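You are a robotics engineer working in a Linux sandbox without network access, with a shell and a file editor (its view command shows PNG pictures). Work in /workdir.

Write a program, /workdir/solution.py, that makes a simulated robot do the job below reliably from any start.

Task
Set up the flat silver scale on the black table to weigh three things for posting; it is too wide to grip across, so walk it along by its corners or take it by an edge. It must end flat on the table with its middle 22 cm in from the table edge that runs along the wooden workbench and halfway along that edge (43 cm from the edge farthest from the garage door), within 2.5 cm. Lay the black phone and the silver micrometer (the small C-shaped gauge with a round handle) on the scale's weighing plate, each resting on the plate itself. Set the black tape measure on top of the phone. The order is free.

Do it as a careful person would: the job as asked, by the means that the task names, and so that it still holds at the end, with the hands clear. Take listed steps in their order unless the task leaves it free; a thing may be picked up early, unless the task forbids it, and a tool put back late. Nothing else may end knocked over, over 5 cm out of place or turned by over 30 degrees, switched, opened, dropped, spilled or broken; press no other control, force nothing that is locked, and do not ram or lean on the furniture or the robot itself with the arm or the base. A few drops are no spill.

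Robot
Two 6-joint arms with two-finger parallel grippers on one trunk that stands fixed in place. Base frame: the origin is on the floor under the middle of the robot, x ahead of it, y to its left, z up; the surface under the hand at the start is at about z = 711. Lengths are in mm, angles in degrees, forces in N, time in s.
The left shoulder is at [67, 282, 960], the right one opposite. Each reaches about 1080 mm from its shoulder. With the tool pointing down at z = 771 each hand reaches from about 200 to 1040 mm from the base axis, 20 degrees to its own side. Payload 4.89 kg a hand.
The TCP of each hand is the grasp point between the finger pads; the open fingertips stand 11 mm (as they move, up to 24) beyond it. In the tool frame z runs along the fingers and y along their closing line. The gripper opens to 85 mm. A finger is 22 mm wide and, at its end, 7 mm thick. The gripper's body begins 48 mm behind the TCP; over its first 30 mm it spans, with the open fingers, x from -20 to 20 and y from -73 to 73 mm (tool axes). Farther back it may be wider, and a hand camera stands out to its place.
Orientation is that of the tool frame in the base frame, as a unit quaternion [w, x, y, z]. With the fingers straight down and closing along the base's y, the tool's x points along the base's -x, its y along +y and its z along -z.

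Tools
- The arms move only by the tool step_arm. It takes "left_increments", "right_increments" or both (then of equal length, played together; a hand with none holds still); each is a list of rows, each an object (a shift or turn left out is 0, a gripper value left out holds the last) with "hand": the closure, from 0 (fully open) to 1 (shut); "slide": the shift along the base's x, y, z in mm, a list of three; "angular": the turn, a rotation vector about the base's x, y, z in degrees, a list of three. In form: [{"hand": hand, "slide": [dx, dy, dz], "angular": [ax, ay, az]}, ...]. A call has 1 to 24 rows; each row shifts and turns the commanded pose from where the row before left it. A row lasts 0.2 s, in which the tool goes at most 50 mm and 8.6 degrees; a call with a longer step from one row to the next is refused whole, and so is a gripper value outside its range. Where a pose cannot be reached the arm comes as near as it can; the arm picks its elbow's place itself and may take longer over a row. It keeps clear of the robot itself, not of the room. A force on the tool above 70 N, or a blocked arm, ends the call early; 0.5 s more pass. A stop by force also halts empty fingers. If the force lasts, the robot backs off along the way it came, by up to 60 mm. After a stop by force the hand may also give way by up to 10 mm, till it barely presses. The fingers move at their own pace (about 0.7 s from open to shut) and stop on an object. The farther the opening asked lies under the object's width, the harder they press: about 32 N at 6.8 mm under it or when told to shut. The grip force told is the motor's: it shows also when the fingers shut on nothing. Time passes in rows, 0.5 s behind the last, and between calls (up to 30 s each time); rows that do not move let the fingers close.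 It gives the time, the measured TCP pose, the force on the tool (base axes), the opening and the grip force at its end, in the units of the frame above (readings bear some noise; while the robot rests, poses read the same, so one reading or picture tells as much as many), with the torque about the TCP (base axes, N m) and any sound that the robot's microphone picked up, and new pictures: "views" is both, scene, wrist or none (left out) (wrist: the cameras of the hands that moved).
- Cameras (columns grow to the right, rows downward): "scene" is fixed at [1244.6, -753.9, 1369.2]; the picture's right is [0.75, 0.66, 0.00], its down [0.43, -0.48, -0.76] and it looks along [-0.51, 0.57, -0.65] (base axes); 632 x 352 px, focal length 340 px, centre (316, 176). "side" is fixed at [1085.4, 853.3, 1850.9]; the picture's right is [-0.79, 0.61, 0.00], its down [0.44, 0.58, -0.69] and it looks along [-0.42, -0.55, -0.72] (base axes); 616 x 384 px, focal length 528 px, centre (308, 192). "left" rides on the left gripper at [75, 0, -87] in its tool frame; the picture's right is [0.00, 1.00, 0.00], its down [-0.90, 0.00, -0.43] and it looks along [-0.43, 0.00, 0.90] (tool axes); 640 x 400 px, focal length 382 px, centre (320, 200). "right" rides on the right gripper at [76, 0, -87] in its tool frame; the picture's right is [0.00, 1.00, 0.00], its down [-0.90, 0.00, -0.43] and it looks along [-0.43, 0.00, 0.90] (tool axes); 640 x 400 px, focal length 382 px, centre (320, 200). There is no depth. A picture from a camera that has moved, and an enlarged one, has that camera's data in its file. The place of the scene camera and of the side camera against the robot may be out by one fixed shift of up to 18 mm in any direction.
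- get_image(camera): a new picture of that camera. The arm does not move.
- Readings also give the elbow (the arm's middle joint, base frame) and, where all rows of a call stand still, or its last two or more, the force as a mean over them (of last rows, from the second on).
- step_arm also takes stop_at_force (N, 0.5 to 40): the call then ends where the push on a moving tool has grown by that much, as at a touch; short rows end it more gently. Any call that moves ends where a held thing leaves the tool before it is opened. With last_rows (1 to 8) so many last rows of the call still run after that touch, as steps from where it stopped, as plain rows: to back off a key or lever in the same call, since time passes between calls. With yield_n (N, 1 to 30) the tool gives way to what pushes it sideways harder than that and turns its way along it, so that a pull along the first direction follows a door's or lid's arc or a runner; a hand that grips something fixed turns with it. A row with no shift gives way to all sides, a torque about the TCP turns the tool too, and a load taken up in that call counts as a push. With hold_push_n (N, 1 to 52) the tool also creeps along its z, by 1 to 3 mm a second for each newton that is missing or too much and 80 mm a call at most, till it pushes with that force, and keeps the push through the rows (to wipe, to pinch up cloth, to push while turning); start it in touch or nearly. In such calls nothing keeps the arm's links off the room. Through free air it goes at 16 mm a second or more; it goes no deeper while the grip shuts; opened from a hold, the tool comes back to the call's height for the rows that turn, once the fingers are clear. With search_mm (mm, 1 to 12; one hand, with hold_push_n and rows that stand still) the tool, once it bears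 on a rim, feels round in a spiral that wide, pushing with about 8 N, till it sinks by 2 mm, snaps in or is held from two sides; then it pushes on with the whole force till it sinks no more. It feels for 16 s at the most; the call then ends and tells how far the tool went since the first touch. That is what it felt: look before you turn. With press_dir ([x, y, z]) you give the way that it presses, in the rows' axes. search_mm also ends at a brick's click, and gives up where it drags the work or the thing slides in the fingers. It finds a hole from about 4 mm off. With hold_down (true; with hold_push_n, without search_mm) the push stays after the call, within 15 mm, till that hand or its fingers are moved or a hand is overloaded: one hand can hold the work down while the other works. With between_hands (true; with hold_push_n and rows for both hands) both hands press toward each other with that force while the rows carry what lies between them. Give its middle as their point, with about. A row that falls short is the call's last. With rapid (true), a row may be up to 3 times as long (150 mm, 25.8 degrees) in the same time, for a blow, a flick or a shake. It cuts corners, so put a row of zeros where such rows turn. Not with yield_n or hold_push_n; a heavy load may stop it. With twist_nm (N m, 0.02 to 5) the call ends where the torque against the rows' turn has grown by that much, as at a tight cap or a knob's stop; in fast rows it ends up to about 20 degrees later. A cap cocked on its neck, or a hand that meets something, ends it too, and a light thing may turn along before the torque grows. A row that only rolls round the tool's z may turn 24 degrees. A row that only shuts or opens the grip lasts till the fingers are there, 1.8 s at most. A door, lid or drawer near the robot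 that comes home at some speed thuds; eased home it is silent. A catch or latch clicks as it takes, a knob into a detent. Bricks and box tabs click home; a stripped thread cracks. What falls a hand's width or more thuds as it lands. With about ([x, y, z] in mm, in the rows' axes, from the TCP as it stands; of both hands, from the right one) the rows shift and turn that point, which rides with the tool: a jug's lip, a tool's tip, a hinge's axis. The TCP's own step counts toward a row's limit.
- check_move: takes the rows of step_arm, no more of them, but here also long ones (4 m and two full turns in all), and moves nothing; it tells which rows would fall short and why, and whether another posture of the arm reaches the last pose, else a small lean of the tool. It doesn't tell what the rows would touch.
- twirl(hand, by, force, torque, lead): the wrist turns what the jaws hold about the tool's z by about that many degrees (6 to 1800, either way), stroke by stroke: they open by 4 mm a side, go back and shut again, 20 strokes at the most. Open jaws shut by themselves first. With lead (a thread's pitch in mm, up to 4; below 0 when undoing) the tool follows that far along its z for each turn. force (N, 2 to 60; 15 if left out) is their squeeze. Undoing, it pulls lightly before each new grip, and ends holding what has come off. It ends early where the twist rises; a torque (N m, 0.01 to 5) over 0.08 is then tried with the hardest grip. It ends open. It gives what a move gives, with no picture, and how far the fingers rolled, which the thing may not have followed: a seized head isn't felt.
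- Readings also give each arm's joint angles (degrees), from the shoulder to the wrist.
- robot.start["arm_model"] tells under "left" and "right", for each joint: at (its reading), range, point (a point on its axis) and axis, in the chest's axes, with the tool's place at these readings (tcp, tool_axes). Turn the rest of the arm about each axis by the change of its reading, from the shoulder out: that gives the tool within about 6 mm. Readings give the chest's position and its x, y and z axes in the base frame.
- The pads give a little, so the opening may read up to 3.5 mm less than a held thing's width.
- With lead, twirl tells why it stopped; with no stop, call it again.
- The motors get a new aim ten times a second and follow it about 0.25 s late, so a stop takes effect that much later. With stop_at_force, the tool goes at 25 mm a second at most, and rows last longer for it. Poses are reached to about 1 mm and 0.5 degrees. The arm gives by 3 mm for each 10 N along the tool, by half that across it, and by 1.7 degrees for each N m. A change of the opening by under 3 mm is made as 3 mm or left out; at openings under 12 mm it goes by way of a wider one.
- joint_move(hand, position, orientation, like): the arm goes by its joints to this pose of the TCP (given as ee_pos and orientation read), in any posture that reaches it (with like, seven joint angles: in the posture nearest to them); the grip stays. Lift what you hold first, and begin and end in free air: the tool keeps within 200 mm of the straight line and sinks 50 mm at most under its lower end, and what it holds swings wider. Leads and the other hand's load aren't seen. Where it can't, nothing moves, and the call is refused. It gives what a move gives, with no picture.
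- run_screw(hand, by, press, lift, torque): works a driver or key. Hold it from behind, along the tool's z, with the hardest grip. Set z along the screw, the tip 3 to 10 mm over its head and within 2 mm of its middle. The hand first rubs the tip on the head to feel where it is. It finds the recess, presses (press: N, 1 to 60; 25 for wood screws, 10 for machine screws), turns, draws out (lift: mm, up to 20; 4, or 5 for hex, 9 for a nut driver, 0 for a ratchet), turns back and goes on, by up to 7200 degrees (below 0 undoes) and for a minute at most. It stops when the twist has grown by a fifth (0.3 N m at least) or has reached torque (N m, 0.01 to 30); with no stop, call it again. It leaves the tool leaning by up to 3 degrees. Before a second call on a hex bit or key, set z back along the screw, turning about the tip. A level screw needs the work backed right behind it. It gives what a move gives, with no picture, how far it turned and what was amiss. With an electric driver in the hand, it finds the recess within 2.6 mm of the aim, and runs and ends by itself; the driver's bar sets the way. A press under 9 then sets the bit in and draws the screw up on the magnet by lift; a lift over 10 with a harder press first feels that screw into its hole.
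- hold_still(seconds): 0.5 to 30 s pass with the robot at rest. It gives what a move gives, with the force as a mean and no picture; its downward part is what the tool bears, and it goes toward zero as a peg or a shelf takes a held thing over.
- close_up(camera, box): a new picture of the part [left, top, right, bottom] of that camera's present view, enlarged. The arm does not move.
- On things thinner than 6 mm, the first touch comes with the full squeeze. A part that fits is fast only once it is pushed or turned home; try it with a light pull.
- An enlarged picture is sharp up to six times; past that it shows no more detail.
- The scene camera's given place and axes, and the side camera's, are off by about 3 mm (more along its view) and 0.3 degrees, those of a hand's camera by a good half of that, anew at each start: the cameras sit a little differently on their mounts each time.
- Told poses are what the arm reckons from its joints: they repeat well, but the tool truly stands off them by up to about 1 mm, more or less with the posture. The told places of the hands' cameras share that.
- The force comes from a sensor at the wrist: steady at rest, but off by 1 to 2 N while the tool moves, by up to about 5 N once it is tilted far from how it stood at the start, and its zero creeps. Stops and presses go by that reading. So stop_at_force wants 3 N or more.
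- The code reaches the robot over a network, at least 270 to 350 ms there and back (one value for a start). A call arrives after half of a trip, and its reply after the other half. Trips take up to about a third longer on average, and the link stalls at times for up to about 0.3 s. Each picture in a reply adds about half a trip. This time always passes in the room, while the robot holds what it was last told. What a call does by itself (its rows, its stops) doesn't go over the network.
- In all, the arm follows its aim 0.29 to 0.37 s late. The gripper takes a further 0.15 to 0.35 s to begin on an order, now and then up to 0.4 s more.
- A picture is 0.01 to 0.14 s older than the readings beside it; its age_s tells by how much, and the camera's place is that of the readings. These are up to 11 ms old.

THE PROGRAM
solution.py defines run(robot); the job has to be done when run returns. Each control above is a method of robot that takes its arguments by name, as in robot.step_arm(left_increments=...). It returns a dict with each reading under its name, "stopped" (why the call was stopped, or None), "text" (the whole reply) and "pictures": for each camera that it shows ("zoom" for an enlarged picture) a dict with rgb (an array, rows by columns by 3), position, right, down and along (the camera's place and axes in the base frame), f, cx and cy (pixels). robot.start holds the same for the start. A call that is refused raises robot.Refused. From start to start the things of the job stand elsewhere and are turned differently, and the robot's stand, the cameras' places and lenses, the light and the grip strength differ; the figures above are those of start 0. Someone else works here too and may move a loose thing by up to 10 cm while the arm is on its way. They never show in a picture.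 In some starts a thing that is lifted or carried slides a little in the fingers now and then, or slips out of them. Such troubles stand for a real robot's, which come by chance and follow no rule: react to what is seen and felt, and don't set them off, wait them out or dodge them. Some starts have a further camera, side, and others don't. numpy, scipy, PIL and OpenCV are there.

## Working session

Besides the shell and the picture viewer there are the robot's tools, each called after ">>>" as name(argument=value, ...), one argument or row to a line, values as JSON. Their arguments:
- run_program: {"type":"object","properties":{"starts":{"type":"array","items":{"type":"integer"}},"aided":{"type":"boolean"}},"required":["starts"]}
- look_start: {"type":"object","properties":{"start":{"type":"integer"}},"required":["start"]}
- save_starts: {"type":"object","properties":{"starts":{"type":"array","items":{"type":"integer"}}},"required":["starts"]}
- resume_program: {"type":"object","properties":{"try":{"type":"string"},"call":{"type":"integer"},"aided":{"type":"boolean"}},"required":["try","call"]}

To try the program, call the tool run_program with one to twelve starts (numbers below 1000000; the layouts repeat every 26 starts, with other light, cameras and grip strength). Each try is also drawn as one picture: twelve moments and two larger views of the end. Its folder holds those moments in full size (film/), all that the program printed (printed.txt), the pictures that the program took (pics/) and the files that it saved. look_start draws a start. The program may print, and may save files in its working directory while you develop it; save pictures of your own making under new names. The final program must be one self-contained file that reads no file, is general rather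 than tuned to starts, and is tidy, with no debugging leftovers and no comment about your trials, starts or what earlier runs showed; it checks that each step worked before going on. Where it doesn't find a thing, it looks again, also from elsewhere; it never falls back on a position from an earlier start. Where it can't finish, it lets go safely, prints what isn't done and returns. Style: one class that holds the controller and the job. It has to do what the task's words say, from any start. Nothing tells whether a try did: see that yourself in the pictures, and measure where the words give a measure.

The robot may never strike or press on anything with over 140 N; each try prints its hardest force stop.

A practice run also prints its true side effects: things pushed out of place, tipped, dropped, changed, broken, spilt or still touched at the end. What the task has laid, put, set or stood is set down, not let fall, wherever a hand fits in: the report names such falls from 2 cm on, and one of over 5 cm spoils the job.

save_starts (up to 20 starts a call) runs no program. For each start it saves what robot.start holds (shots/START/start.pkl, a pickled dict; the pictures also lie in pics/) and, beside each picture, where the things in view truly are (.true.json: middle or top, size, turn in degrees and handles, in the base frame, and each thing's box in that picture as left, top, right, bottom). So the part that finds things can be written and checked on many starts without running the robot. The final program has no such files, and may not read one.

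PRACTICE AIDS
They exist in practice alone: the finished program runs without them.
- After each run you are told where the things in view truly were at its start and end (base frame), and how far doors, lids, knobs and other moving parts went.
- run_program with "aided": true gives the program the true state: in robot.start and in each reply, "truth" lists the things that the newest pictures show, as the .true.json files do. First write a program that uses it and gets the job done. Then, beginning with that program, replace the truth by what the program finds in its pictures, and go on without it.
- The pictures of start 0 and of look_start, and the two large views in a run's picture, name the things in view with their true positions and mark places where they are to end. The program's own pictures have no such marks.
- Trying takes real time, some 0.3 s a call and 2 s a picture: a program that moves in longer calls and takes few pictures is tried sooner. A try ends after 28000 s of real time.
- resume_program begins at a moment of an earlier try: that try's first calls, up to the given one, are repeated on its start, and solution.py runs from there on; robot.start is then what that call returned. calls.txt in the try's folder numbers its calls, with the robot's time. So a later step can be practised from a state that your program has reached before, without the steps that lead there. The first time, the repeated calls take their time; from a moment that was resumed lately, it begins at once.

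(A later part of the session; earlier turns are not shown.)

>>> run_program(
  starts=[130,133,137,140,144,151],
  aided=true,
)

```text
start 130: the program ran to its end; ended at 631 s after 315 calls; force stops 0; side effects: none; picture: runs/028_start130/film.png
truly, at the start (base frame, mm): parts scale middle [790.0, 198.0, 720.0], turned 90.0 degrees; black card table top [666.0, -66.0, 711.0], turned 90.0 degrees; mobile phone middle [673.0, -37.0, 716.0], turned 13.0 degrees; parts scale pan top [772.0, 198.0, 729.0], turned 90.0 degrees; micrometer middle [336.0, 311.0, 718.0], turned 109.0 degrees; tape measure middle [522.0, -50.0, 728.0], turned -158.0 degrees; test supply middle [563.0, 540.0, 763.0], turned 90.0 degrees; micrometer spindle middle [351.0, 320.0, 718.0], slid to 2.0 (shut 0.0, open 25.0); micrometer thimble middle [367.0, 274.0, 720.0], turned to 1441.2 degrees (shut 0.0, open 18000.0); micrometer ratchet middle [376.0, 248.0, 721.0], turned to 0.0 degrees (shut 0.0, open 360.0); test supply power key middle [645.0, 576.0, 738.0], slid to -0.0 (shut 0.0, open 2.0); phone volume key middle [654.0, -81.0, 717.0], slid to -0.0 (shut 0.0, open 1.0); phone power key middle [703.0, -70.0, 717.0], slid to -0.0 (shut 0.0, open 1.0); test supply plug middle [417.0, 670.0, 811.0], turned 90.0 degrees; test supply cord middle [447.0, 643.0, 731.0]; red test probe middle [800.0, 497.0, 722.0], turned -90.0 degrees
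truly, at the end (base frame, mm): parts scale middle [669.0, 143.0, 720.0], turned 85.0 degrees; black card table top [666.0, -66.0, 711.0], turned 90.0 degrees; mobile phone middle [650.0, 112.0, 734.0], turned -5.0 degrees; parts scale pan top [651.0, 144.0, 729.0], turned 85.0 degrees; micrometer middle [668.0, 189.0, 736.0], turned -5.0 degrees; tape measure middle [644.0, 108.0, 756.0], turned -163.0 degrees; short bush bracket middle [377.0, -419.0, 780.0], turned to 0.0 degrees (shut 0.0, open 45.0); test supply plug middle [417.0, 670.0, 811.0], turned 90.0 degrees; test supply middle [563.0, 540.0, 763.0], turned 90.0 degrees; blue bleed nipple cap middle [627.0, -470.0, 788.0], turned 99.0 degrees; far sway bar arm middle [284.0, -544.0, 753.0], turned to -0.1 degrees (shut 0.0, open 25.0); test supply power key middle [645.0, 576.0, 738.0], slid to -0.0 (shut 0.0, open 2.0); yellow square head middle [388.0, -190.0, 721.0], slid to -0.0 (shut -20.0, open 301.0); square lock nut middle [379.0, -179.0, 724.0], turned to 180.0 degrees (shut 0.0, open 180.0)
truly, parts that move: micrometer spindle slides from 0 (shut) to 25 (open) mm: 2 at the start, 2 to 2 on the way, 2 at the end; micrometer thimble turns from 0 (shut) to 18000 (open) degrees: 1441.2 at the start, 1441.2 to 1441.6 on the way, 1441.6 at the end; micrometer ratchet turns from 0 (shut) to 360 (open) degrees: 0 at the start, 0 to 0 on the way, 0 at the end; test supply power key slides from 0 (shut) to 2 (open) mm: -0 at the start, -0 to -0 on the way, -0 at the end; phone volume key slides from 0 (shut) to 1 (open) mm: -0 at the start, -0 to -0 on the way, -0 at the end; phone power key slides from 0 (shut) to 1 (open) mm: -0 at the start, -0 to -0 on the way, -0 at the end; short bush bracket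 turns from 0 (shut) to 45 (open) degrees: 0 at the start, 0 to 0 on the way, 0 at the end; far sway bar arm turns from 0 (shut) to 25 (open) degrees: -0.1 at the start, -0.1 to -0.1 on the way, -0.1 at the end

start 133: the program ran to its end; ended at 1655 s after 1244 calls; force stops 0; side effects: scale on the floor; scale was dropped, not set down; picture: runs/028_start133/film.png
truly, at the start (base frame, mm): parts scale middle [1020.0, 52.0, 720.0], turned 90.0 degrees; black card table top [666.0, -66.0, 711.0], turned 90.0 degrees; mobile phone middle [747.0, -131.0, 716.0], turned 22.0 degrees; parts scale pan top [1002.0, 52.0, 729.0], turned 90.0 degrees; micrometer middle [288.0, 222.0, 718.0], turned 97.0 degrees; tape measure middle [549.0, -134.0, 728.0], turned -161.0 degrees; phone volume key middle [735.0, -178.0, 717.0], slid to -0.0 (shut 0.0, open 1.0); red test probe middle [800.0, 497.0, 722.0], turned -90.0 degrees; phone power key middle [782.0, -159.0, 717.0], slid to -0.0 (shut 0.0, open 1.0); sway bar middle [818.0, -490.0, 757.0], turned 99.0 degrees; test supply middle [563.0, 540.0, 763.0], turned 90.0 degrees; blue bleed nipple cap middle [627.0, -470.0, 788.0], turned 99.0 degrees; loom connector middle [878.0, -320.0, 802.0], turned to -1.1 degrees (shut -15.0, open 60.0); test supply power key middle [645.0, 576.0, 738.0], slid to -0.0 (shut 0.0, open 2.0); yellow square head middle [388.0, -190.0, 721.0], slid to -0.0 (shut -20.0, open 301.0); square lock nut middle [379.0, -179.0, 724.0], turned to 180.0 degrees (shut 0.0, open 180.0)
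truly, at the end (base frame, mm): parts scale middle [795.0, 271.0, 9.0], turned 100.0 degrees; black card table top [666.0, -66.0, 711.0], turned 90.0 degrees; mobile phone middle [747.0, -131.0, 716.0], turned 22.0 degrees; micrometer middle [288.0, 222.0, 718.0], turned 97.0 degrees; tape measure middle [549.0, -134.0, 728.0], turned -161.0 degrees; short bush bracket middle [377.0, -419.0, 780.0], turned to 0.0 degrees (shut 0.0, open 45.0); test supply plug middle [417.0, 670.0, 811.0], turned 90.0 degrees; test supply middle [563.0, 540.0, 763.0], turned 90.0 degrees; blue bleed nipple cap middle [627.0, -470.0, 788.0], turned 99.0 degrees; test supply cord middle [447.0, 643.0, 731.0]; far sway bar arm middle [284.0, -544.0, 753.0], turned to -0.1 degrees (shut 0.0, open 25.0); test supply power key middle [645.0, 576.0, 738.0], slid to -0.0 (shut 0.0, open 2.0); yellow square head middle [388.0, -190.0, 721.0], slid to -0.0 (shut -20.0, open 301.0); square lock nut middle [379.0, -179.0, 724.0], turned to 180.0 degrees (shut 0.0, open 180.0)
truly, parts that move: phone volume key slides from 0 (shut) to 1 (open) mm: -0 at the start, -0 to -0 on the way, -0 at the end; phone power key slides from 0 (shut) to 1 (open) mm: -0 at the start, -0 to -0 on the way, -0 at the end; loom connector turns from -15 (shut) to 60 (open) degrees: -1.1 at the start, -1.1 to -1.1 on the way, -1.1 at the end; test supply power key slides from 0 (shut) to 2 (open) mm: -0 at the start, -0 to -0 on the way, -0 at the end; yellow square head slides from -20 (shut) to 301 (open) mm: -0 at the start, -0 to -0 on the way, -0 at the end; square lock nut turns from 0 (shut) to 180 (open) degrees: 180 at the start, 180 to 180 on the way, 180 at the end; short bush bracket turns from 0 (shut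) to 45 (open) degrees: 0 at the start, 0 to 0 on the way, 0 at the end; far sway bar arm turns from 0 (shut) to 25 (open) degrees: -0.1 at the start, -0.1 to -0.1 on the way, -0.1 at the end

start 137: the program ran to its end; ended at 722 s after 369 calls; force stops 0; side effects: none; picture: runs/028_start137/film.png
truly, at the start (base frame, mm): parts scale middle [936.0, 54.0, 720.0], turned 90.0 degrees; black card table top [716.0, -16.0, 711.0], turned 90.0 degrees; mobile phone middle [711.0, -35.0, 716.0], turned 104.0 degrees; parts scale pan top [918.0, 54.0, 729.0], turned 90.0 degrees; micrometer middle [322.0, 283.0, 718.0], turned 149.0 degrees; tape measure middle [597.0, -77.0, 728.0], turned 111.0 degrees; tape lock slide middle [624.0, -70.0, 725.0], slid to 0.0 (shut 0.0, open 6.0); tape hook middle [614.0, -55.0, 725.0], slid to -0.0 (shut 0.0, open 210.0); yellow square head middle [438.0, -140.0, 721.0], slid to -0.0 (shut -20.0, open 301.0); test supply middle [613.0, 590.0, 763.0], turned 90.0 degrees; combination square middle [431.0, 10.0, 717.0], turned 76.0 degrees; short bush bracket middle [427.0, -369.0, 780.0], turned to 0.0 degrees (shut 0.0, open 45.0); sway bar middle [869.0, -440.0, 757.0], turned 99.0 degrees; test supply plug middle [467.0, 720.0, 811.0], turned 90.0 degrees; micrometer ratchet middle [394.0, 260.0, 721.0], turned to 0.0 degrees (shut 0.0, open 360.0); micrometer thimble middle [370.0, 275.0, 720.0], turned to 1442.6 degrees (shut 0.0, open 18000.0)
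truly, at the end (base frame, mm): parts scale middle [716.0, 190.0, 720.0], turned 88.0 degrees; black card table top [716.0, -16.0, 711.0], turned 90.0 degrees; mobile phone middle [697.0, 158.0, 734.0], turned 177.0 degrees; parts scale pan top [698.0, 191.0, 729.0], turned 88.0 degrees; micrometer middle [714.0, 235.0, 736.0], turned -3.0 degrees; tape measure middle [688.0, 147.0, 756.0], turned 112.0 degrees; short bush bracket middle [427.0, -369.0, 780.0], turned to 0.0 degrees (shut 0.0, open 45.0); test supply plug middle [467.0, 720.0, 811.0], turned 90.0 degrees; far sway bar arm middle [334.0, -493.0, 753.0], turned to -0.1 degrees (shut 0.0, open 25.0); test supply middle [613.0, 590.0, 763.0], turned 90.0 degrees; blue bleed nipple cap middle [677.0, -420.0, 788.0], turned 99.0 degrees; yellow square head middle [438.0, -140.0, 721.0], slid to -0.0 (shut -20.0, open 301.0); square lock nut middle [429.0, -128.0, 724.0], turned to 180.0 degrees (shut 0.0, open 180.0)
truly, parts that move: tape lock slide slides from 0 (shut) to 6 (open) mm: 0 at the start, 0 to 0 on the way, 0 at the end; tape hook slides from 0 (shut) to 210 (open) mm: -0 at the start, -0 to -0 on the way, -0 at the end; yellow square head slides from -20 (shut) to 301 (open) mm: -0 at the start, -0 to -0 on the way, -0 at the end; short bush bracket turns from 0 (shut) to 45 (open) degrees: 0 at the start, 0 to 0 on the way, 0 at the end; micrometer ratchet turns from 0 (shut) to 360 (open) degrees: 0 at the start, 0 to 0 on the way, -0 at the end; micrometer thimble turns from 0 (shut) to 18000 (open) degrees: 1442.6 at the start, 1417.5 to 1442.7 on the way, 1420.6 at the end; far sway bar arm turns from 0 (shut) to 25 (open) degrees: -0.1 at the start, -0.1 to -0.1 on the way, -0.1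 at the end; micrometer spindle slides from 0 (shut) to 25 (open) mm: 2 at the start, 2 to 2 on the way, 2 at the end

start 140: the program ran to its end; ended at 572 s after 287 calls; force stops 0; side effects: none; picture: runs/028_start140/film.png
truly, at the start (base frame, mm): parts scale middle [898.0, 229.0, 720.0], turned 90.0 degrees; black card table top [666.0, -66.0, 711.0], turned 90.0 degrees; mobile phone middle [731.0, -66.0, 716.0], turned 97.0 degrees; parts scale pan top [880.0, 229.0, 729.0], turned 90.0 degrees; micrometer middle [404.0, 226.0, 718.0], turned -3.0 degrees; tape measure middle [601.0, -109.0, 728.0], turned -154.0 degrees; tape lock slide middle [592.0, -83.0, 725.0], slid to 0.0 (shut 0.0, open 6.0); test supply middle [563.0, 540.0, 763.0], turned 90.0 degrees; micrometer spindle middle [406.0, 208.0, 718.0], slid to 2.0 (shut 0.0, open 25.0); micrometer thimble middle [358.0, 211.0, 720.0], turned to 1441.2 degrees (shut 0.0, open 18000.0); test supply power key middle [645.0, 576.0, 738.0], slid to -0.0 (shut 0.0, open 2.0); loom connector middle [878.0, -320.0, 802.0], turned to -1.1 degrees (shut -15.0, open 60.0); test supply plug middle [417.0, 670.0, 811.0], turned 90.0 degrees; sway bar middle [818.0, -490.0, 757.0], turned 99.0 degrees; test supply cord middle [447.0, 643.0, 731.0]; yellow square head middle [388.0, -190.0, 721.0], slid to -0.0 (shut -20.0, open 301.0)
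truly, at the end (base frame, mm): parts scale middle [672.0, 147.0, 720.0], turned 90.0 degrees; black card table top [666.0, -66.0, 711.0], turned 90.0 degrees; mobile phone middle [652.0, 111.0, 734.0], turned -179.0 degrees; parts scale pan top [654.0, 147.0, 729.0], turned 90.0 degrees; micrometer middle [668.0, 193.0, 736.0], turned 0.0 degrees; tape measure middle [651.0, 107.0, 756.0], turned -155.0 degrees; short bush bracket middle [377.0, -419.0, 780.0], turned to 0.0 degrees (shut 0.0, open 45.0); test supply plug middle [417.0, 670.0, 811.0], turned 90.0 degrees; test supply middle [563.0, 540.0, 763.0], turned 90.0 degrees; blue bleed nipple cap middle [627.0, -470.0, 788.0], turned 99.0 degrees; test supply cord middle [447.0, 643.0, 731.0]; far sway bar arm middle [284.0, -544.0, 753.0], turned to -0.1 degrees (shut 0.0, open 25.0); test supply power key middle [645.0, 576.0, 738.0], slid to -0.0 (shut 0.0, open 2.0); yellow square head middle [388.0, -190.0, 721.0], slid to -0.0 (shut -20.0, open 301.0); square lock nut middle [379.0, -179.0, 724.0], turned to 180.0 degrees (shut 0.0, open 180.0)
truly, parts that move: tape lock slide slides from 0 (shut) to 6 (open) mm: 0 at the start, 0 to 0 on the way, 0 at the end; micrometer spindle slides from 0 (shut) to 25 (open) mm: 2 at the start, 2 to 2 on the way, 2 at the end; micrometer thimble turns from 0 (shut) to 18000 (open) degrees: 1441.2 at the start, 1435.1 to 1441.5 on the way, 1435.9 at the end; test supply power key slides from 0 (shut) to 2 (open) mm: -0 at the start, -0 to -0 on the way, -0 at the end; loom connector turns from -15 (shut) to 60 (open) degrees: -1.1 at the start, -1.1 to -1.1 on the way, -1.1 at the end; yellow square head slides from -20 (shut) to 301 (open) mm: -0 at the start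, -0 to -0 on the way, -0 at the end; short bush bracket turns from 0 (shut) to 45 (open) degrees: 0 at the start, 0 to 0 on the way, 0 at the end; far sway bar arm turns from 0 (shut) to 25 (open) degrees: -0.1 at the start, -0.1 to -0.1 on the way, -0.1 at the end

start 144: the program ran to its end; ended at 873 s after 440 calls; force stops 0; side effects: none; picture: runs/028_start144/film.png
truly, at the start (base frame, mm): parts scale middle [927.0, 205.0, 720.0], turned 90.0 degrees; black card table top [716.0, -66.0, 711.0], turned 90.0 degrees; mobile phone middle [628.0, -41.0, 716.0], turned -15.0 degrees; parts scale pan top [909.0, 205.0, 729.0], turned 90.0 degrees; micrometer middle [445.0, 313.0, 718.0], turned 50.0 degrees; tape measure middle [562.0, -149.0, 728.0], turned -165.0 degrees; test supply middle [613.0, 540.0, 763.0], turned 90.0 degrees; phone power key middle [639.0, -84.0, 717.0], slid to -0.0 (shut 0.0, open 1.0); tape lock slide middle [558.0, -121.0, 725.0], slid to 0.0 (shut 0.0, open 6.0); phone volume key middle [591.0, -71.0, 717.0], slid to -0.0 (shut 0.0, open 1.0); test supply power key middle [695.0, 576.0, 738.0], slid to -0.0 (shut 0.0, open 2.0); combination square middle [431.0, -40.0, 717.0], turned 76.0 degrees; red test probe middle [850.0, 497.0, 722.0], turned -90.0 degrees; yellow square head middle [438.0, -190.0, 721.0], slid to -0.0 (shut -20.0, open 301.0); test supply plug middle [467.0, 670.0, 811.0], turned 90.0 degrees; micrometer spindle middle [460.0, 304.0, 718.0], slid to 2.0 (shut 0.0, open 25.0)
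truly, at the end (base frame, mm): parts scale middle [718.0, 146.0, 720.0], turned 90.0 degrees; black card table top [716.0, -66.0, 711.0], turned 90.0 degrees; mobile phone middle [702.0, 111.0, 734.0], turned 0.0 degrees; parts scale pan top [700.0, 146.0, 729.0], turned 90.0 degrees; micrometer middle [713.0, 193.0, 736.0], turned 0.0 degrees; tape measure middle [709.0, 111.0, 756.0], turned -174.0 degrees; short bush bracket middle [427.0, -419.0, 780.0], turned to 0.0 degrees (shut 0.0, open 45.0); test supply plug middle [467.0, 670.0, 811.0], turned 90.0 degrees; far sway bar arm middle [334.0, -543.0, 753.0], turned to -0.1 degrees (shut 0.0, open 25.0); test supply middle [613.0, 540.0, 763.0], turned 90.0 degrees; blue bleed nipple cap middle [677.0, -470.0, 788.0], turned 99.0 degrees; yellow square head middle [438.0, -190.0, 721.0], slid to -0.0 (shut -20.0, open 301.0); square lock nut middle [429.0, -178.0, 724.0], turned to 180.0 degrees (shut 0.0, open 180.0); test supply power key middle [695.0, 576.0, 738.0], slid to -0.0 (shut 0.0, open 2.0)
truly, parts that move: phone power key slides from 0 (shut) to 1 (open) mm: -0 at the start, -0 to -0 on the way, -0 at the end; tape lock slide slides from 0 (shut) to 6 (open) mm: 0 at the start, 0 to 0 on the way, 0 at the end; phone volume key slides from 0 (shut) to 1 (open) mm: -0 at the start, -0 to -0 on the way, -0 at the end; test supply power key slides from 0 (shut) to 2 (open) mm: -0 at the start, -0 to -0 on the way, -0 at the end; yellow square head slides from -20 (shut) to 301 (open) mm: -0 at the start, -0 to -0 on the way, -0 at the end; micrometer spindle slides from 0 (shut) to 25 (open) mm: 2 at the start, 2 to 2 on the way, 2 at the end; short bush bracket turns from 0 (shut) to 45 (open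) degrees: 0 at the start, 0 to 0 on the way, 0 at the end; far sway bar arm turns from 0 (shut) to 25 (open) degrees: -0.1 at the start, -0.1 to -0.1 on the way, -0.1 at the end

start 151: the program ran to its end; ended at 745 s after 383 calls; force stops 0; side effects: none; picture: runs/028_start151/film.png
truly, at the start (base frame, mm): parts scale middle [790.0, 266.0, 720.0], turned 90.0 degrees; black card table top [666.0, -66.0, 711.0], turned 90.0 degrees; mobile phone middle [742.0, -64.0, 716.0], turned -37.0 degrees; parts scale pan top [772.0, 266.0, 729.0], turned 90.0 degrees; micrometer middle [455.0, 251.0, 718.0], turned 40.0 degrees; tape measure middle [543.0, -56.0, 728.0], turned 76.0 degrees; tape lock slide middle [569.0, -66.0, 725.0], slid to 0.0 (shut 0.0, open 6.0); tape hook middle [570.0, -48.0, 725.0], slid to -0.0 (shut 0.0, open 210.0); phone volume key middle [696.0, -78.0, 717.0], slid to -0.0 (shut 0.0, open 1.0); phone power key middle [736.0, -109.0, 717.0], slid to -0.0 (shut 0.0, open 1.0); test supply middle [563.0, 540.0, 763.0], turned 90.0 degrees; micrometer spindle middle [468.0, 240.0, 718.0], slid to 2.0 (shut 0.0, open 25.0); combination square middle [381.0, -40.0, 717.0], turned 76.0 degrees; yellow square head middle [388.0, -190.0, 721.0], slid to -0.0 (shut -20.0, open 301.0); micrometer thimble middle [431.0, 209.0, 720.0], turned to 1441.2 degrees (shut 0.0, open 18000.0); test supply plug middle [417.0, 670.0, 811.0], turned 90.0 degrees
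truly, at the end (base frame, mm): parts scale middle [668.0, 146.0, 720.0], turned 88.0 degrees; black card table top [666.0, -66.0, 711.0], turned 90.0 degrees; mobile phone middle [649.0, 112.0, 734.0], turned -2.0 degrees; parts scale pan top [650.0, 147.0, 729.0], turned 88.0 degrees; micrometer middle [664.0, 190.0, 736.0], turned -1.0 degrees; tape measure middle [644.0, 108.0, 756.0], turned 79.0 degrees; short bush bracket middle [377.0, -419.0, 780.0], turned to 0.0 degrees (shut 0.0, open 45.0); test supply plug middle [417.0, 670.0, 811.0], turned 90.0 degrees; test supply middle [563.0, 540.0, 763.0], turned 90.0 degrees; blue bleed nipple cap middle [627.0, -470.0, 788.0], turned 99.0 degrees; far sway bar arm middle [284.0, -544.0, 753.0], turned to -0.1 degrees (shut 0.0, open 25.0); yellow square head middle [388.0, -190.0, 721.0], slid to -0.0 (shut -20.0, open 301.0); square lock nut middle [379.0, -179.0, 724.0], turned to 180.0 degrees (shut 0.0, open 180.0)
truly, parts that move: tape lock slide slides from 0 (shut) to 6 (open) mm: 0 at the start, 0 to 0 on the way, 0 at the end; tape hook slides from 0 (shut) to 210 (open) mm: -0 at the start, -0 to -0 on the way, -0 at the end; phone volume key slides from 0 (shut) to 1 (open) mm: -0 at the start, -0 to -0 on the way, -0 at the end; phone power key slides from 0 (shut) to 1 (open) mm: -0 at the start, -0 to -0 on the way, -0 at the end; micrometer spindle slides from 0 (shut) to 25 (open) mm: 2 at the start, 2 to 2 on the way, 2 at the end; yellow square head slides from -20 (shut) to 301 (open) mm: -0 at the start, -0 to -0 on the way, -0 at the end; micrometer thimble turns from 0 (shut) to 18000 (open) degrees: 1441.2 at the start, 1441 to 1455.1 on the way, 1454 at the end; short bush bracket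 turns from 0 (shut) to 45 (open) degrees: 0 at the start, 0 to 0 on the way, 0 at the end
```

```bash
cd /workdir && head -c 5000 runs/028_start133/printed.txt; echo; sed -n 1,110p runs/028_start133/calls.txt | cut -c1-170; ls runs/028_start133/pics | head -40
```

```text
1 2.7 s step_arm
2 3.0 s check_move
3 5.8 s step_arm
4 7.0 s step_arm
5 7.3 s get_image
6 7.8 s check_move
7 10.4 s step_arm
8 11.6 s step_arm
9 12.0 s get_image
10 12.5 s check_move
11 12.8 s check_move
12 13.1 s check_move
13 15.1 s step_arm
14 16.3 s step_arm
15 16.6 s get_image
16 20.8 s step_arm
17 21.1 s check_move
18 21.5 s check_move
19 24.9 s step_arm
20 26.1 s step_arm
21 26.4 s get_image
22 26.9 s check_move
23 28.9 s step_arm
24 30.1 s step_arm
25 30.4 s get_image
26 34.5 s step_arm
27 34.8 s check_move
28 37.0 s step_arm
29 38.2 s step_arm
30 38.5 s get_image
31 39.0 s check_move
32 41.6 s step_arm
33 42.8 s step_arm
34 43.2 s get_image
35 43.7 s check_move
36 44.0 s check_move
37 44.3 s check_move
38 44.6 s check_move
39 46.8 s step_arm
40 48.0 s step_arm
41 48.4 s get_image
42 52.4 s step_arm
43 52.7 s check_move
44 53.0 s check_move
45 53.3 s check_move
46 53.7 s check_move
47 57.9 s step_arm
48 59.1 s step_arm
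49 59.4 s get_image
50 59.9 s check_move
51 60.2 s check_move
52 62.5 s step_arm
53 63.7 s step_arm
54 64.1 s get_image
55 64.5 s check_move
56 67.0 s step_arm
57 68.2 s step_arm
58 68.5 s get_image
59 69.0 s check_move
60 71.4 s step_arm
61 72.6 s step_arm
62 72.9 s get_image
63 73.4 s check_move
64 73.8 s check_move
65 76.2 s step_arm
66 77.4 s step_arm
67 77.7 s get_image
68 86.2 s check_move
69 86.5 s check_move
70 86.8 s check_move
71 87.1 s check_move
72 87.5 s check_move
73 90.3 s step_arm
74 91.5 s step_arm
75 91.8 s get_image
76 96.0 s check_move
77 98.6 s step_arm
78 99.8 s step_arm
79 100.1 s get_image
80 110.2 s step_arm
81 110.5 s check_move
82 113.3 s step_arm
83 114.5 s step_arm
84 114.9 s get_image
85 121.3 s step_arm
86 121.7 s check_move
87 124.6 s step_arm
88 125.8 s step_arm
89 126.2 s get_image
90 129.7 s step_arm
91 130.0 s check_move
92 130.4 s check_move
93 135.7 s step_arm
94 138.8 s step_arm
95 141.4 s step_arm
96 145.2 s step_arm
97 146.4 s step_arm
98 146.8 s get_image
99 149.7 s step_arm
100 152.1 s step_arm
101 154.1 s step_arm
102 155.9 s step_arm
103 157.7 s step_arm
104 162.8 s step_arm
105 163.1 s check_move
106 163.4 s check_move
107 163.7 s check_move
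108 164.1 s check_move
109 164.4 s check_move
110 169.7 s step_arm
000_left.json
000_left.png
000_right.json
000_right.png
000_scene.json
000_scene.png
000_side.json
000_side.png
006_left.json
006_left.png
011_left.json
011_left.png
017_left.json
017_left.png
025_right.json
025_right.png
030_right.json
030_right.png
036_left.json
036_left.png
041_left.json
041_left.png
049_left.json
049_left.png
059_right.json
059_right.png
064_right.json
064_right.png
069_right.json
069_right.png
074_right.json
074_right.png
080_right.json
080_right.png
090_right.json
090_right.png
095_right.json
095_right.png
1003_left.json
1003_left.png
```

View /workdir/runs/028_start133/film.png

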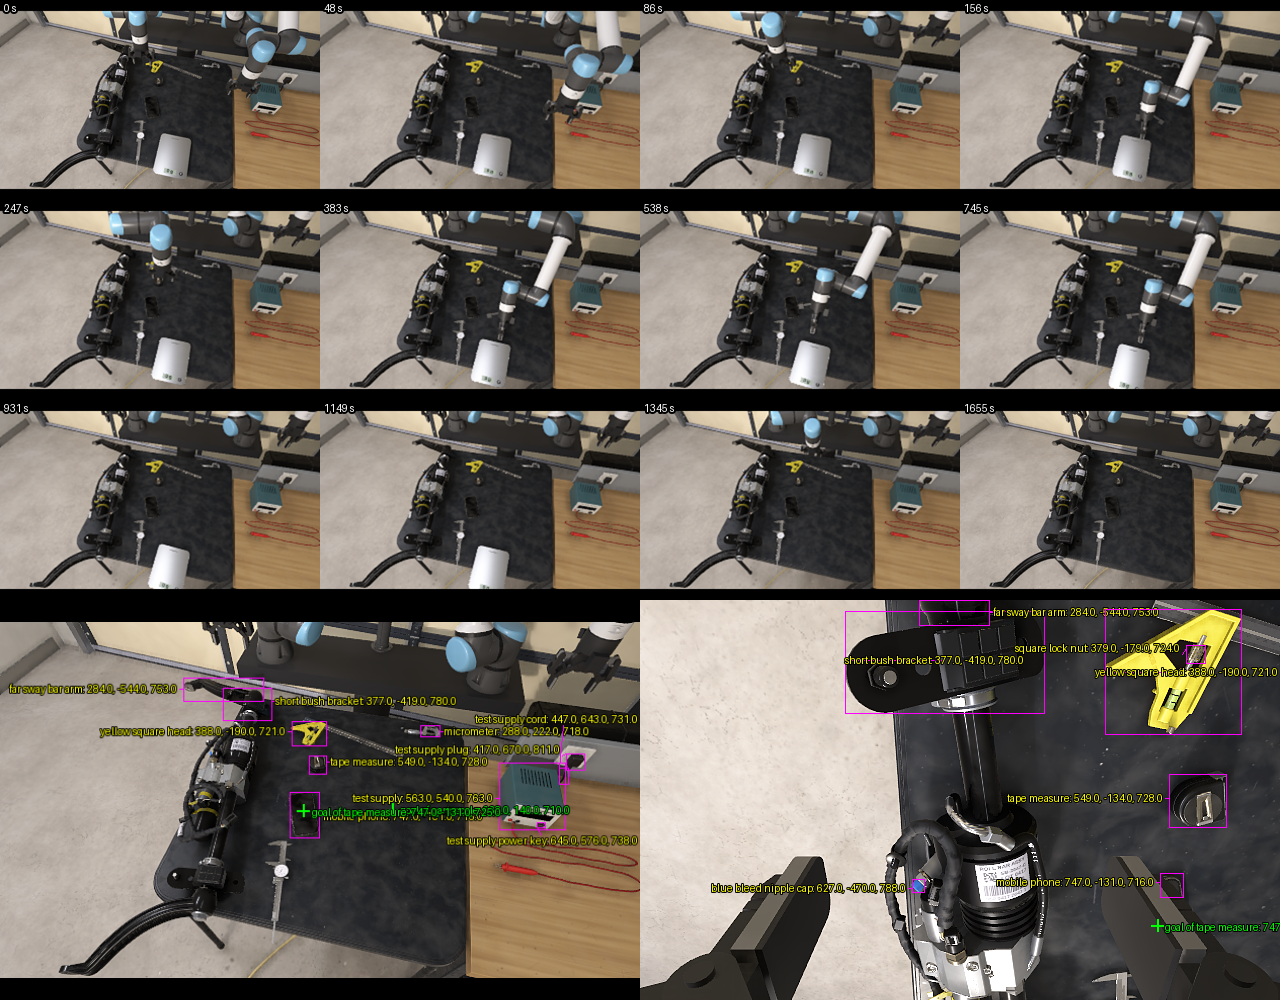

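```bash
cd /workdir && cat ev.sh; ls runs/028_start133; wc runs/028_start133/*.txt; cat dev/log.py; ./ev.sh 028 | cut -c1-220 | head -120
```

```text
#!/bin/bash
# digest of the logs of a batch
for d in /workdir/runs/$1_*; do echo "== $(basename $d)"; python3 - $d/log.txt <<'PY'
import sys,re
for l in open(sys.argv[1]):
    l=l.rstrip()
    if 'MOVED' in l:
        m=re.search(r'MOVED (\w+) .* hand (\d+)',l)
        if m.group(1)=='scale' and "'drag'" not in l: print(l[:130])
        continue
    if re.search(r' ok ',l) and 'BAD' not in l: continue
    if l.startswith('   plan') or l.startswith('   aimed') or l.startswith('   fingers') or l.endswith('survey') and l.startswith('[0]'): continue
    if re.match(r'\[\d+\] transfer',l): print(l.split()[2][:5]+(' aside' if l.endswith(' 0)') else ''),end='; '); continue
    if 'STOP' in l and 'left the tool' in l: continue
    l=re.sub(r'Setback: stopped in (row \d+).*left the tool.*',r'SLIP \1',l)
    print(l[:130])
PY
done
calls.txt
film
film.png
log.txt
pics
printed.txt
shots.pkl
solution.py
track.pkl
 1244  4976 28234 runs/028_start133/calls.txt
  151  1916  9909 runs/028_start133/log.txt
    0     0     0 runs/028_start133/printed.txt
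 1395  6892 38143 total


# ---- development logging
import pickle, sys, time, traceback
CRUTCH=False
NAMES={'scale':'parts scale','phone':'mobile phone','micrometer':'micrometer','tape':'tape measure','table':'black card table'}
def true_place(T,n):
    t=T.get(NAMES[n])
    if not t: return np.full(4,np.nan)
    c=t.get('centre',t.get('top'))
    p=np.array([c[0],c[1],t['yaw']-(90 if n in('scale','table') else 0),0.])
    if n=='phone': p[:2]=to_base(p,[0,1.1])
    if n!='table': p[3]=round(t['foot_top_z'][0]-711+(2 if n=='micrometer' else 0))
    return p
def fm(v): return '('+' '.join(f'{x:.0f}' for x in v)+')'
def f1(v): return '('+' '.join(f'{x:.1f}' for x in v)+')'
class Spy:
    def __init__(s,r): s._r=r; s.start=r.start; s.Refused=r.Refused; s.T={}; s.n=0; s.last={}; s.r=r.start; s.track=[]; s.see(r.start,'start')
    def see(s,r,k):
        for t in r.get('truth',[]) or []: s.T[t['name']]=t
        if 'left_ee_pos' not in r: return
        s.r=r; who=[f.name for f in traceback.extract_stack()[-7:-2]]
        s.track.append((s.n,who,{k:v for k,v in r.items() if k not in('pictures','truth','arm_model','text')},{n:s.T.get(NAMES[n]) for n in THINGS}))
        if r.get('stopped') and 'force on the tool changed' not in r['stopped']: print(f'  [{s.n}] STOP',r['stopped'][:90])
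        if r.get('sound'): print(f'  [{s.n}] SOUND',r['sound'])
        for n in THINGS:
            p=true_place(s.T,n)
            if np.isnan(p[0]): continue
            q=s.last.setdefault(n,p)
            if norm((p-q)[[0,1,3]])>4 or abs(wrap(p[2]-q[2]))>4:
                d=min(norm(np.array(r[h+'_ee_pos'])-[q[0],q[1],711+q[3]]) for h in PARKED)
                print(f'  [{s.n}] MOVED {n} {fm(q)}->{fm(p)} tilt {s.T[NAMES[n]].get("tilt")} hand {d:.0f} w {r["left_grip_width"]:.0f}/{r["right_grip_width"]:.0f} in',who[-4:-1]); s.last[n]=p
    def __getattr__(s,k):
        def f(**kw):
            r=getattr(s._r,k)(**kw); s.n+=1; s.see(r,k); return r
        return f
class Logged(Weighing):
    shots=[]
    def picture(s,hand):
        p=super().picture(hand)
        s.shots.append(dict(tag=sys._getframe(1).f_code.co_name+'<'+sys._getframe(2).f_code.co_name,cam=hand,call=s.robot.n,pic={k:v for k,v in p.items() if k not in('slopes','clear','smooth')},pose=s.pose(hand),w=s.opening(hand),truth={k:v for k,v in s.robot.T.items() if k in NAMES.values()},places={k:v.copy() for k,v in s.places.items()}))
        p['no']=len(s.shots)-1
        return p
    def candidates(s,*a):
        s.cand=sorted(super().candidates(*a),key=lambda f:-f[0]); return s.cand
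    def find(s,name,picture,near,*a):
        ok=super().find(name,picture,near,*a)
        tp=true_place(s.robot.T,name); pl=s.places[name] if ok else s.cand[0][1] if s.cand else tp*np.nan
        e=pl-tp; e[2]=wrap(e[2]); bad=not ok or norm(e[:2])>8 or abs(wrap(2*e[2]))>16
        print(f'  [{s.robot.n}] #{picture["no"]}',sys._getframe(1).f_code.co_name,name,'ok' if ok else 'MISS',f'{s.cand[0][0]:.2f}' if s.cand else '-',fm(pl),'err',f1(e),'BAD' if bad and not np.isnan(tp[0]) else '',f'tilt {tl}' if (tl:=s.robot.T.get(NAMES[name],{}).get('tilt',0))>4 else '')
        return ok
    def aim(s,name,hand,pose):
        pl=super().aim(name,hand,pose); tp=true_place(s.robot.T,name); print('   aimed',name,'err',f1(np.r_[turned((pl-tp)[:2],-tp[2]),wrap(pl[2]-tp[2])])); return pl
    def confirm(s,name,hand):
        try: super().confirm(name,hand)
        except RuntimeError:
            d=norm((true_place(s.robot.T,name)-s.places[name])[:2]); print(f'  #{len(s.shots)-1} confirm fails, truly off by {d:.0f}')
            raise
    def transfer(s,name,targets):
        print(f'[{s.robot.n}] transfer',name,fm(s.places[name]),'->',fm(targets[0]) if targets else None); return super().transfer(name,targets)
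    def plan_transfer(s,*a):
        r=super().plan_transfer(*a); print('   plan',r[0],round(r[1]),'turn',round(r[3])) if r else print('NO PLAN'); return r
    def drag(s,hand,pose,out):
        print(f'[{s.robot.n}] drag',hand,fm(pose),'way',fm(s.goal()-s.places['scale'][:2])); return super().drag(hand,pose,out)
    def survey(s):
        print(f'[{s.robot.n}] survey'); return super().survey()
    def set_opening(s,hand,w):
        o=s.opening(hand); f=s.readings[hand+'_ft_force']; super().set_opening(hand,w)
        if w<80 and (o<20 or w<o-11 and o<86 and w!=RIM_OPENING and abs(s.opening(hand)-w)>2): print(f'   fingers {o:.1f}->{s.opening(hand):.1f}',f1(f),f1(s.readings[hand+'_ft_force']))
    def state(s,n):
        t=s.robot.T.get(NAMES[n])
        if not t: return ''
        tp=true_place(s.robot.T,n); return f'{n} {fm(tp)} tilt {t.get("tilt")} gap {gap(footprint(n,tp),footprint("scale",true_place(s.robot.T,"scale"))):.0f}'
    def push_off(s,n,o):
        print(f'[{s.robot.n}] PUSH',s.state(n),'off',o); super().push_off(n,o)
    def draw(s,n,**k):
        print(f'[{s.robot.n}] DRAW',k or '',s.state(n)); super().draw(n,**k); print('    drawn',s.state(n))
def run(robot):
    import contextlib
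    j=Logged(Spy(robot)); t0=time.time()
    with open('log.txt','w',buffering=1) as f, contextlib.redirect_stdout(f):
        try: j.run()
        except Exception: traceback.print_exc(file=f); raise
        finally:
            if j.table is not None: print('table err',f1(j.table-true_place(j.robot.T,'table')),'real',round(time.time()-t0),'cpu',round(time.process_time()))
            pickle.dump(j.shots,open('shots.pkl','wb')); pickle.dump(j.robot.track,open('track.pkl','wb'))
def _move(s,hand,*path,**k):
    p0=s.pose(hand)
    try: Weighing.move(s,hand,*path,**k)
    except RuntimeError as e:
        if 'left the tool' not in str(e): print('  MOVE FAILED',hand,fm(p0),'path',[fm(p) for p in path],'at',fm(s.pose(hand)),[f.name for f in traceback.extract_stack()[-4:-1]],s.readings['text'][:200].replace('\n',' | '),s.readings[hand+'_joint angles'])
        raise
Logged.move=_move
== 028_start130
[47] drag right (674 152 32 90 35 -0) way (-126 -57)
  #11 confirm fails, truly off by 51
Setback: the scale is not where it was
[70] drag right (695 154 32 -1 0 35) way (-99 -100)
phone; Setback: INJECTED phone -13
phone; [122] PUSH phone (662 20 -4 0) tilt 0 gap -1 off scale
[135] DRAW  phone (662 20 -4 0) tilt 0 gap -1
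    drawn phone (654 -11 -4 0) tilt 0 gap 30
phone; Setback: INJECTED phone 31
phone; [171] PUSH phone (649 51 -5 0) tilt 23 gap -30 off scale
[184] DRAW  phone (647 20 -5 0) tilt 0 gap 1
    drawn phone (648 -11 -5 0) tilt 0 gap 32
phone; micro; Setback: INJECTED micrometer 41
micro; tape; Setback: INJECTED tape 26
Done.
table err (-4.9 -1.6 -0.4 0.0) real 331 cpu 32
== 028_start133
[91] drag left (900 84 32 -90 35 0) way (-354 89)
Setback: the fingers did not shut on the rim
[114] drag left (912 68 32 89 35 -1) way (-365 89)
Setback: the fingers did not shut on the rim
  [134] #20 look scale MISS 0.45 (1047 56 -2 0) err (2.4 5.5 -0.5 6.0) BAD
[134] survey
  [168] #26 survey scale ok 0.49 (1030 53 -1 0) err (-14.6 1.9 -0.4 6.0) BAD
[170] drag left (918 98 32 89 35 -1) way (-370 91)
Setback: the fingers did not shut on the rim
  [191] #28 look scale ok 0.47 (1034 53 358 0) err (-16.4 1.5 -1.1 6.0) BAD
[193] drag left (919 45 32 88 35 -1) way (-373 91)
Setback: the fingers did not shut on the rim
  [213] #30 look scale ok 0.45 (1036 52 358 0) err (-17.7 1.2 -0.9 7.0) BAD
[215] drag left (923 74 32 88 35 -1) way (-375 91)
Setback: the fingers did not shut on the rim
  [235] #32 look scale ok 0.44 (1039 52 358 0) err (-16.8 1.2 -1.1 7.0) BAD
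[237] drag left (928 116 32 88 35 -1) way (-378 91)
Setback: the fingers did not shut on the rim
  [257] #34 look scale ok 0.43 (1042 52 357 0) err (-16.8 2.0 -0.9 7.0) BAD
[259] drag left (930 94 32 87 35 -2) way (-381 92)
Setback: the fingers did not shut on the rim
  [279] #36 look scale ok 0.42 (1045 51 356 0) err (-17.6 2.1 -0.8 7.0) BAD
[281] drag left (932 71 32 86 35 -2) way (-385 93)
Setback: the fingers did not shut on the rim
  [301] #38 look scale ok 0.44 (1049 51 356 0) err (-17.8 1.9 -1.1 8.0) BAD
[303] drag left (933 29 32 86 35 -2) way (-388 93)
Setback: the fingers did not shut on the rim
  [323] #40 look scale ok 0.42 (1049 51 356 0) err (-20.0 1.6 -1.0 8.0) BAD
[325] drag left (938 95 32 86 35 -2) way (-388 93)
Setback: the fingers did not shut on the rim
  [345] #42 look scale ok 0.42 (1054 51 356 0) err (-14.7 2.4 -0.8 8.0) BAD
[347] drag left (941 65 32 86 35 -2) way (-393 92)
Setback: the fingers did not shut on the rim
  [367] #44 look scale ok 0.40 (1055 50 355 0) err (-20.0 2.0 -1.6 8.0) BAD
[369] drag left (937 5 32 85 35 -3) way (-394 94)
  #45 confirm fails, truly off by 20
Setback: the scale is not where it was
  [384] #46 look scale ok 0.40 (1062 50 357 0) err (-12.7 2.0 -0.1 8.0) BAD
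[386] drag left (948 44 32 87 35 -2) way (-401 94)
Setback: the fingers did not shut on the rim
  [406] #48 look scale ok 0.38 (1070 51 356 0) err (-17.1 2.7 -1.1 10.0) BAD
[408] drag left (958 77 32 86 35 -2) way (-409 93)
  #49 confirm fails, truly off by 17
Setback: the scale is not where it was
  [423] #50 look scale ok 0.37 (1070 50 -3 0) err (-16.9 1.8 0.1 10.0) BAD
[425] drag left (958 97 32 87 35 -2) way (-409 94)
  #51 confirm fails, truly off by 17
Setback: the scale is not where it was
  [440] #52 look scale ok 0.38 (1070 51 356 0) err (-16.9 3.0 -1.0 10.0) BAD
[442] drag left (958 77 32 86 35 -2) way (-409 93)
  #53 confirm fails, truly off by 17
Setback: the scale is not where it was
  [457] #54 look scale ok 0.40 (1067 50 356 0) err (-19.6 2.2 -0.6 10.0) BAD
[459] drag left (957 105 32 86 35 -2) way (-407 93)
Setback: the fingers did not shut on the rim
  [479] #56 look scale ok 0.38 (1068 50 356 0) err (-19.9 1.8 -0.8 10.0) BAD
[481] drag left (952 21 32 86 35 -2) way (-407 94)
  #57 confirm fails, truly off by 20
Setback: the scale is not where it was
  [496] #58 look scale ok 0.38 (1071 51 356 0) err (-17.2 2.6 -1.5 10.0) BAD
[498] drag left (956 47 32 86 35 -3) way (-410 93)
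  #59 confirm fails, truly off by 17
Setback: the scale is not where it was
  [513] #60 look scale ok 0.39 (1067 50 356 0) err (-21.4 1.7 -1.5 10.0) BAD
[567] drag left (958 118 32 86 35 -3) way (-406 94)
  #61 confirm fails, truly off by 21
Setback: the scale is not where it was
  [582] #62 look scale ok 0.36 (1074 50 357 0) err (-14.4 1.7 0.0 10.0) BAD
[596] drag right (957 2 32 87 35 -2) way (-413 94)
Setback: the fingers did not shut on the rim
  [617] #64 look scale ok 0.37 (1077 52 358 0) err (-18.8 2.5 -1.4 11.0) BAD
[667] drag left (964 74 32 88 35 -1) way (-416 92)
  #65 confirm fails, truly off by 19
Setback: the scale is not where it was
  [682] #66 look scale ok 0.38 (1077 51 358 0) err (-18.5 2.4 -1.5 11.0) BAD
[760] drag left (962 26 32 88 35 -2) way (-417 92)
  #67 confirm fails, truly off by 19
Setback: the scale is not where it was
  [775] #68 look scale ok 0.39 (1079 52 358 0) err (-17.3 2.9 -1.5 11.0) BAD
Setback: no hand reaches the rim of the scale
  [870] #69 look scale ok 0.39 (1086 46 359 0) err (-9.9 -2.7 0.2 11.0) BAD
[871] drag left (972 60 32 89 35 -1) way (-425 97)
Setback: the fingers did not shut on the rim
  [898] #71 look scale MISS 0.24 (990 157 270 0) err (195.0 -113.6 -100.3 711.0) BAD tilt 180
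[898] survey
  [926] #77 survey scale MISS 0.30 (451 -56 75 0) err (-344.5 -327.3 65.3 711.0) BAD tilt 180
  [930] #78 survey scale MISS 0.30 (474 -63 255 0) err (-320.6 -334.0 -114.7 711.0) BAD tilt 180
  [934] #79 survey scale MISS 0.26 (320 104 270 0) err (-475.3 -167.1 -99.9 711.0) BAD tilt 180
  [980] #88 survey scale MISS 0.29 (450 -56 76 0) err (-345.4 -327.0 65.5 711.0) BAD tilt 180
  [987] #89 survey scale MISS 0.28 (1002 248 90 0) err (206.6 -23.3 80.5 711.0) BAD tilt 180
  [992] #90 survey scale MISS 0.28 (476 -61 256 0) err (-319.4 -331.7 -114.4 711.0) BAD tilt 180
  [1006] #91 survey scale MISS 0.24 (985 124 450 0) err (189.7 -147.4 79.6 711.0) BAD tilt 180
Setback: not found: scale
  [1020] #92 look scale MISS 0.24 (990 148 270 0) err (195.3 -122.9 -99.7 711.0) BAD tilt 180
[1020] survey
  [1048] #98 survey scale MISS 0.30 (448 -58 75 0) err (-347.1 -329.1 65.2 711.0) BAD tilt 180
  [1052] #99 survey scale MISS 0.26 (320 103 270 0) err (-475.0 -167.6 -100.1 711.0) BAD tilt 180
  [1056] #100 survey scale MISS 0.25 (319 120 270 0) err (-475.8 -150.9 -100.0 711.0) BAD tilt 180
  [1102] #109 survey scale MISS 0.30 (450 -57 75 0) err (-345.3 -327.7 65.4 711.0) BAD tilt 180
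  [1106] #110 survey scale MISS 0.29 (451 -56 75 0) err (-344.3 -326.7 65.2 711.0) BAD tilt 180
  [1110] #111 survey scale MISS 0.30 (451 -56 75 0) err (-344.4 -326.6 65.4 711.0) BAD tilt 180
  [1124] #112 survey scale MISS 0.24 (985 125 450 0) err (190.3 -146.2 79.5 711.0) BAD tilt 180
```

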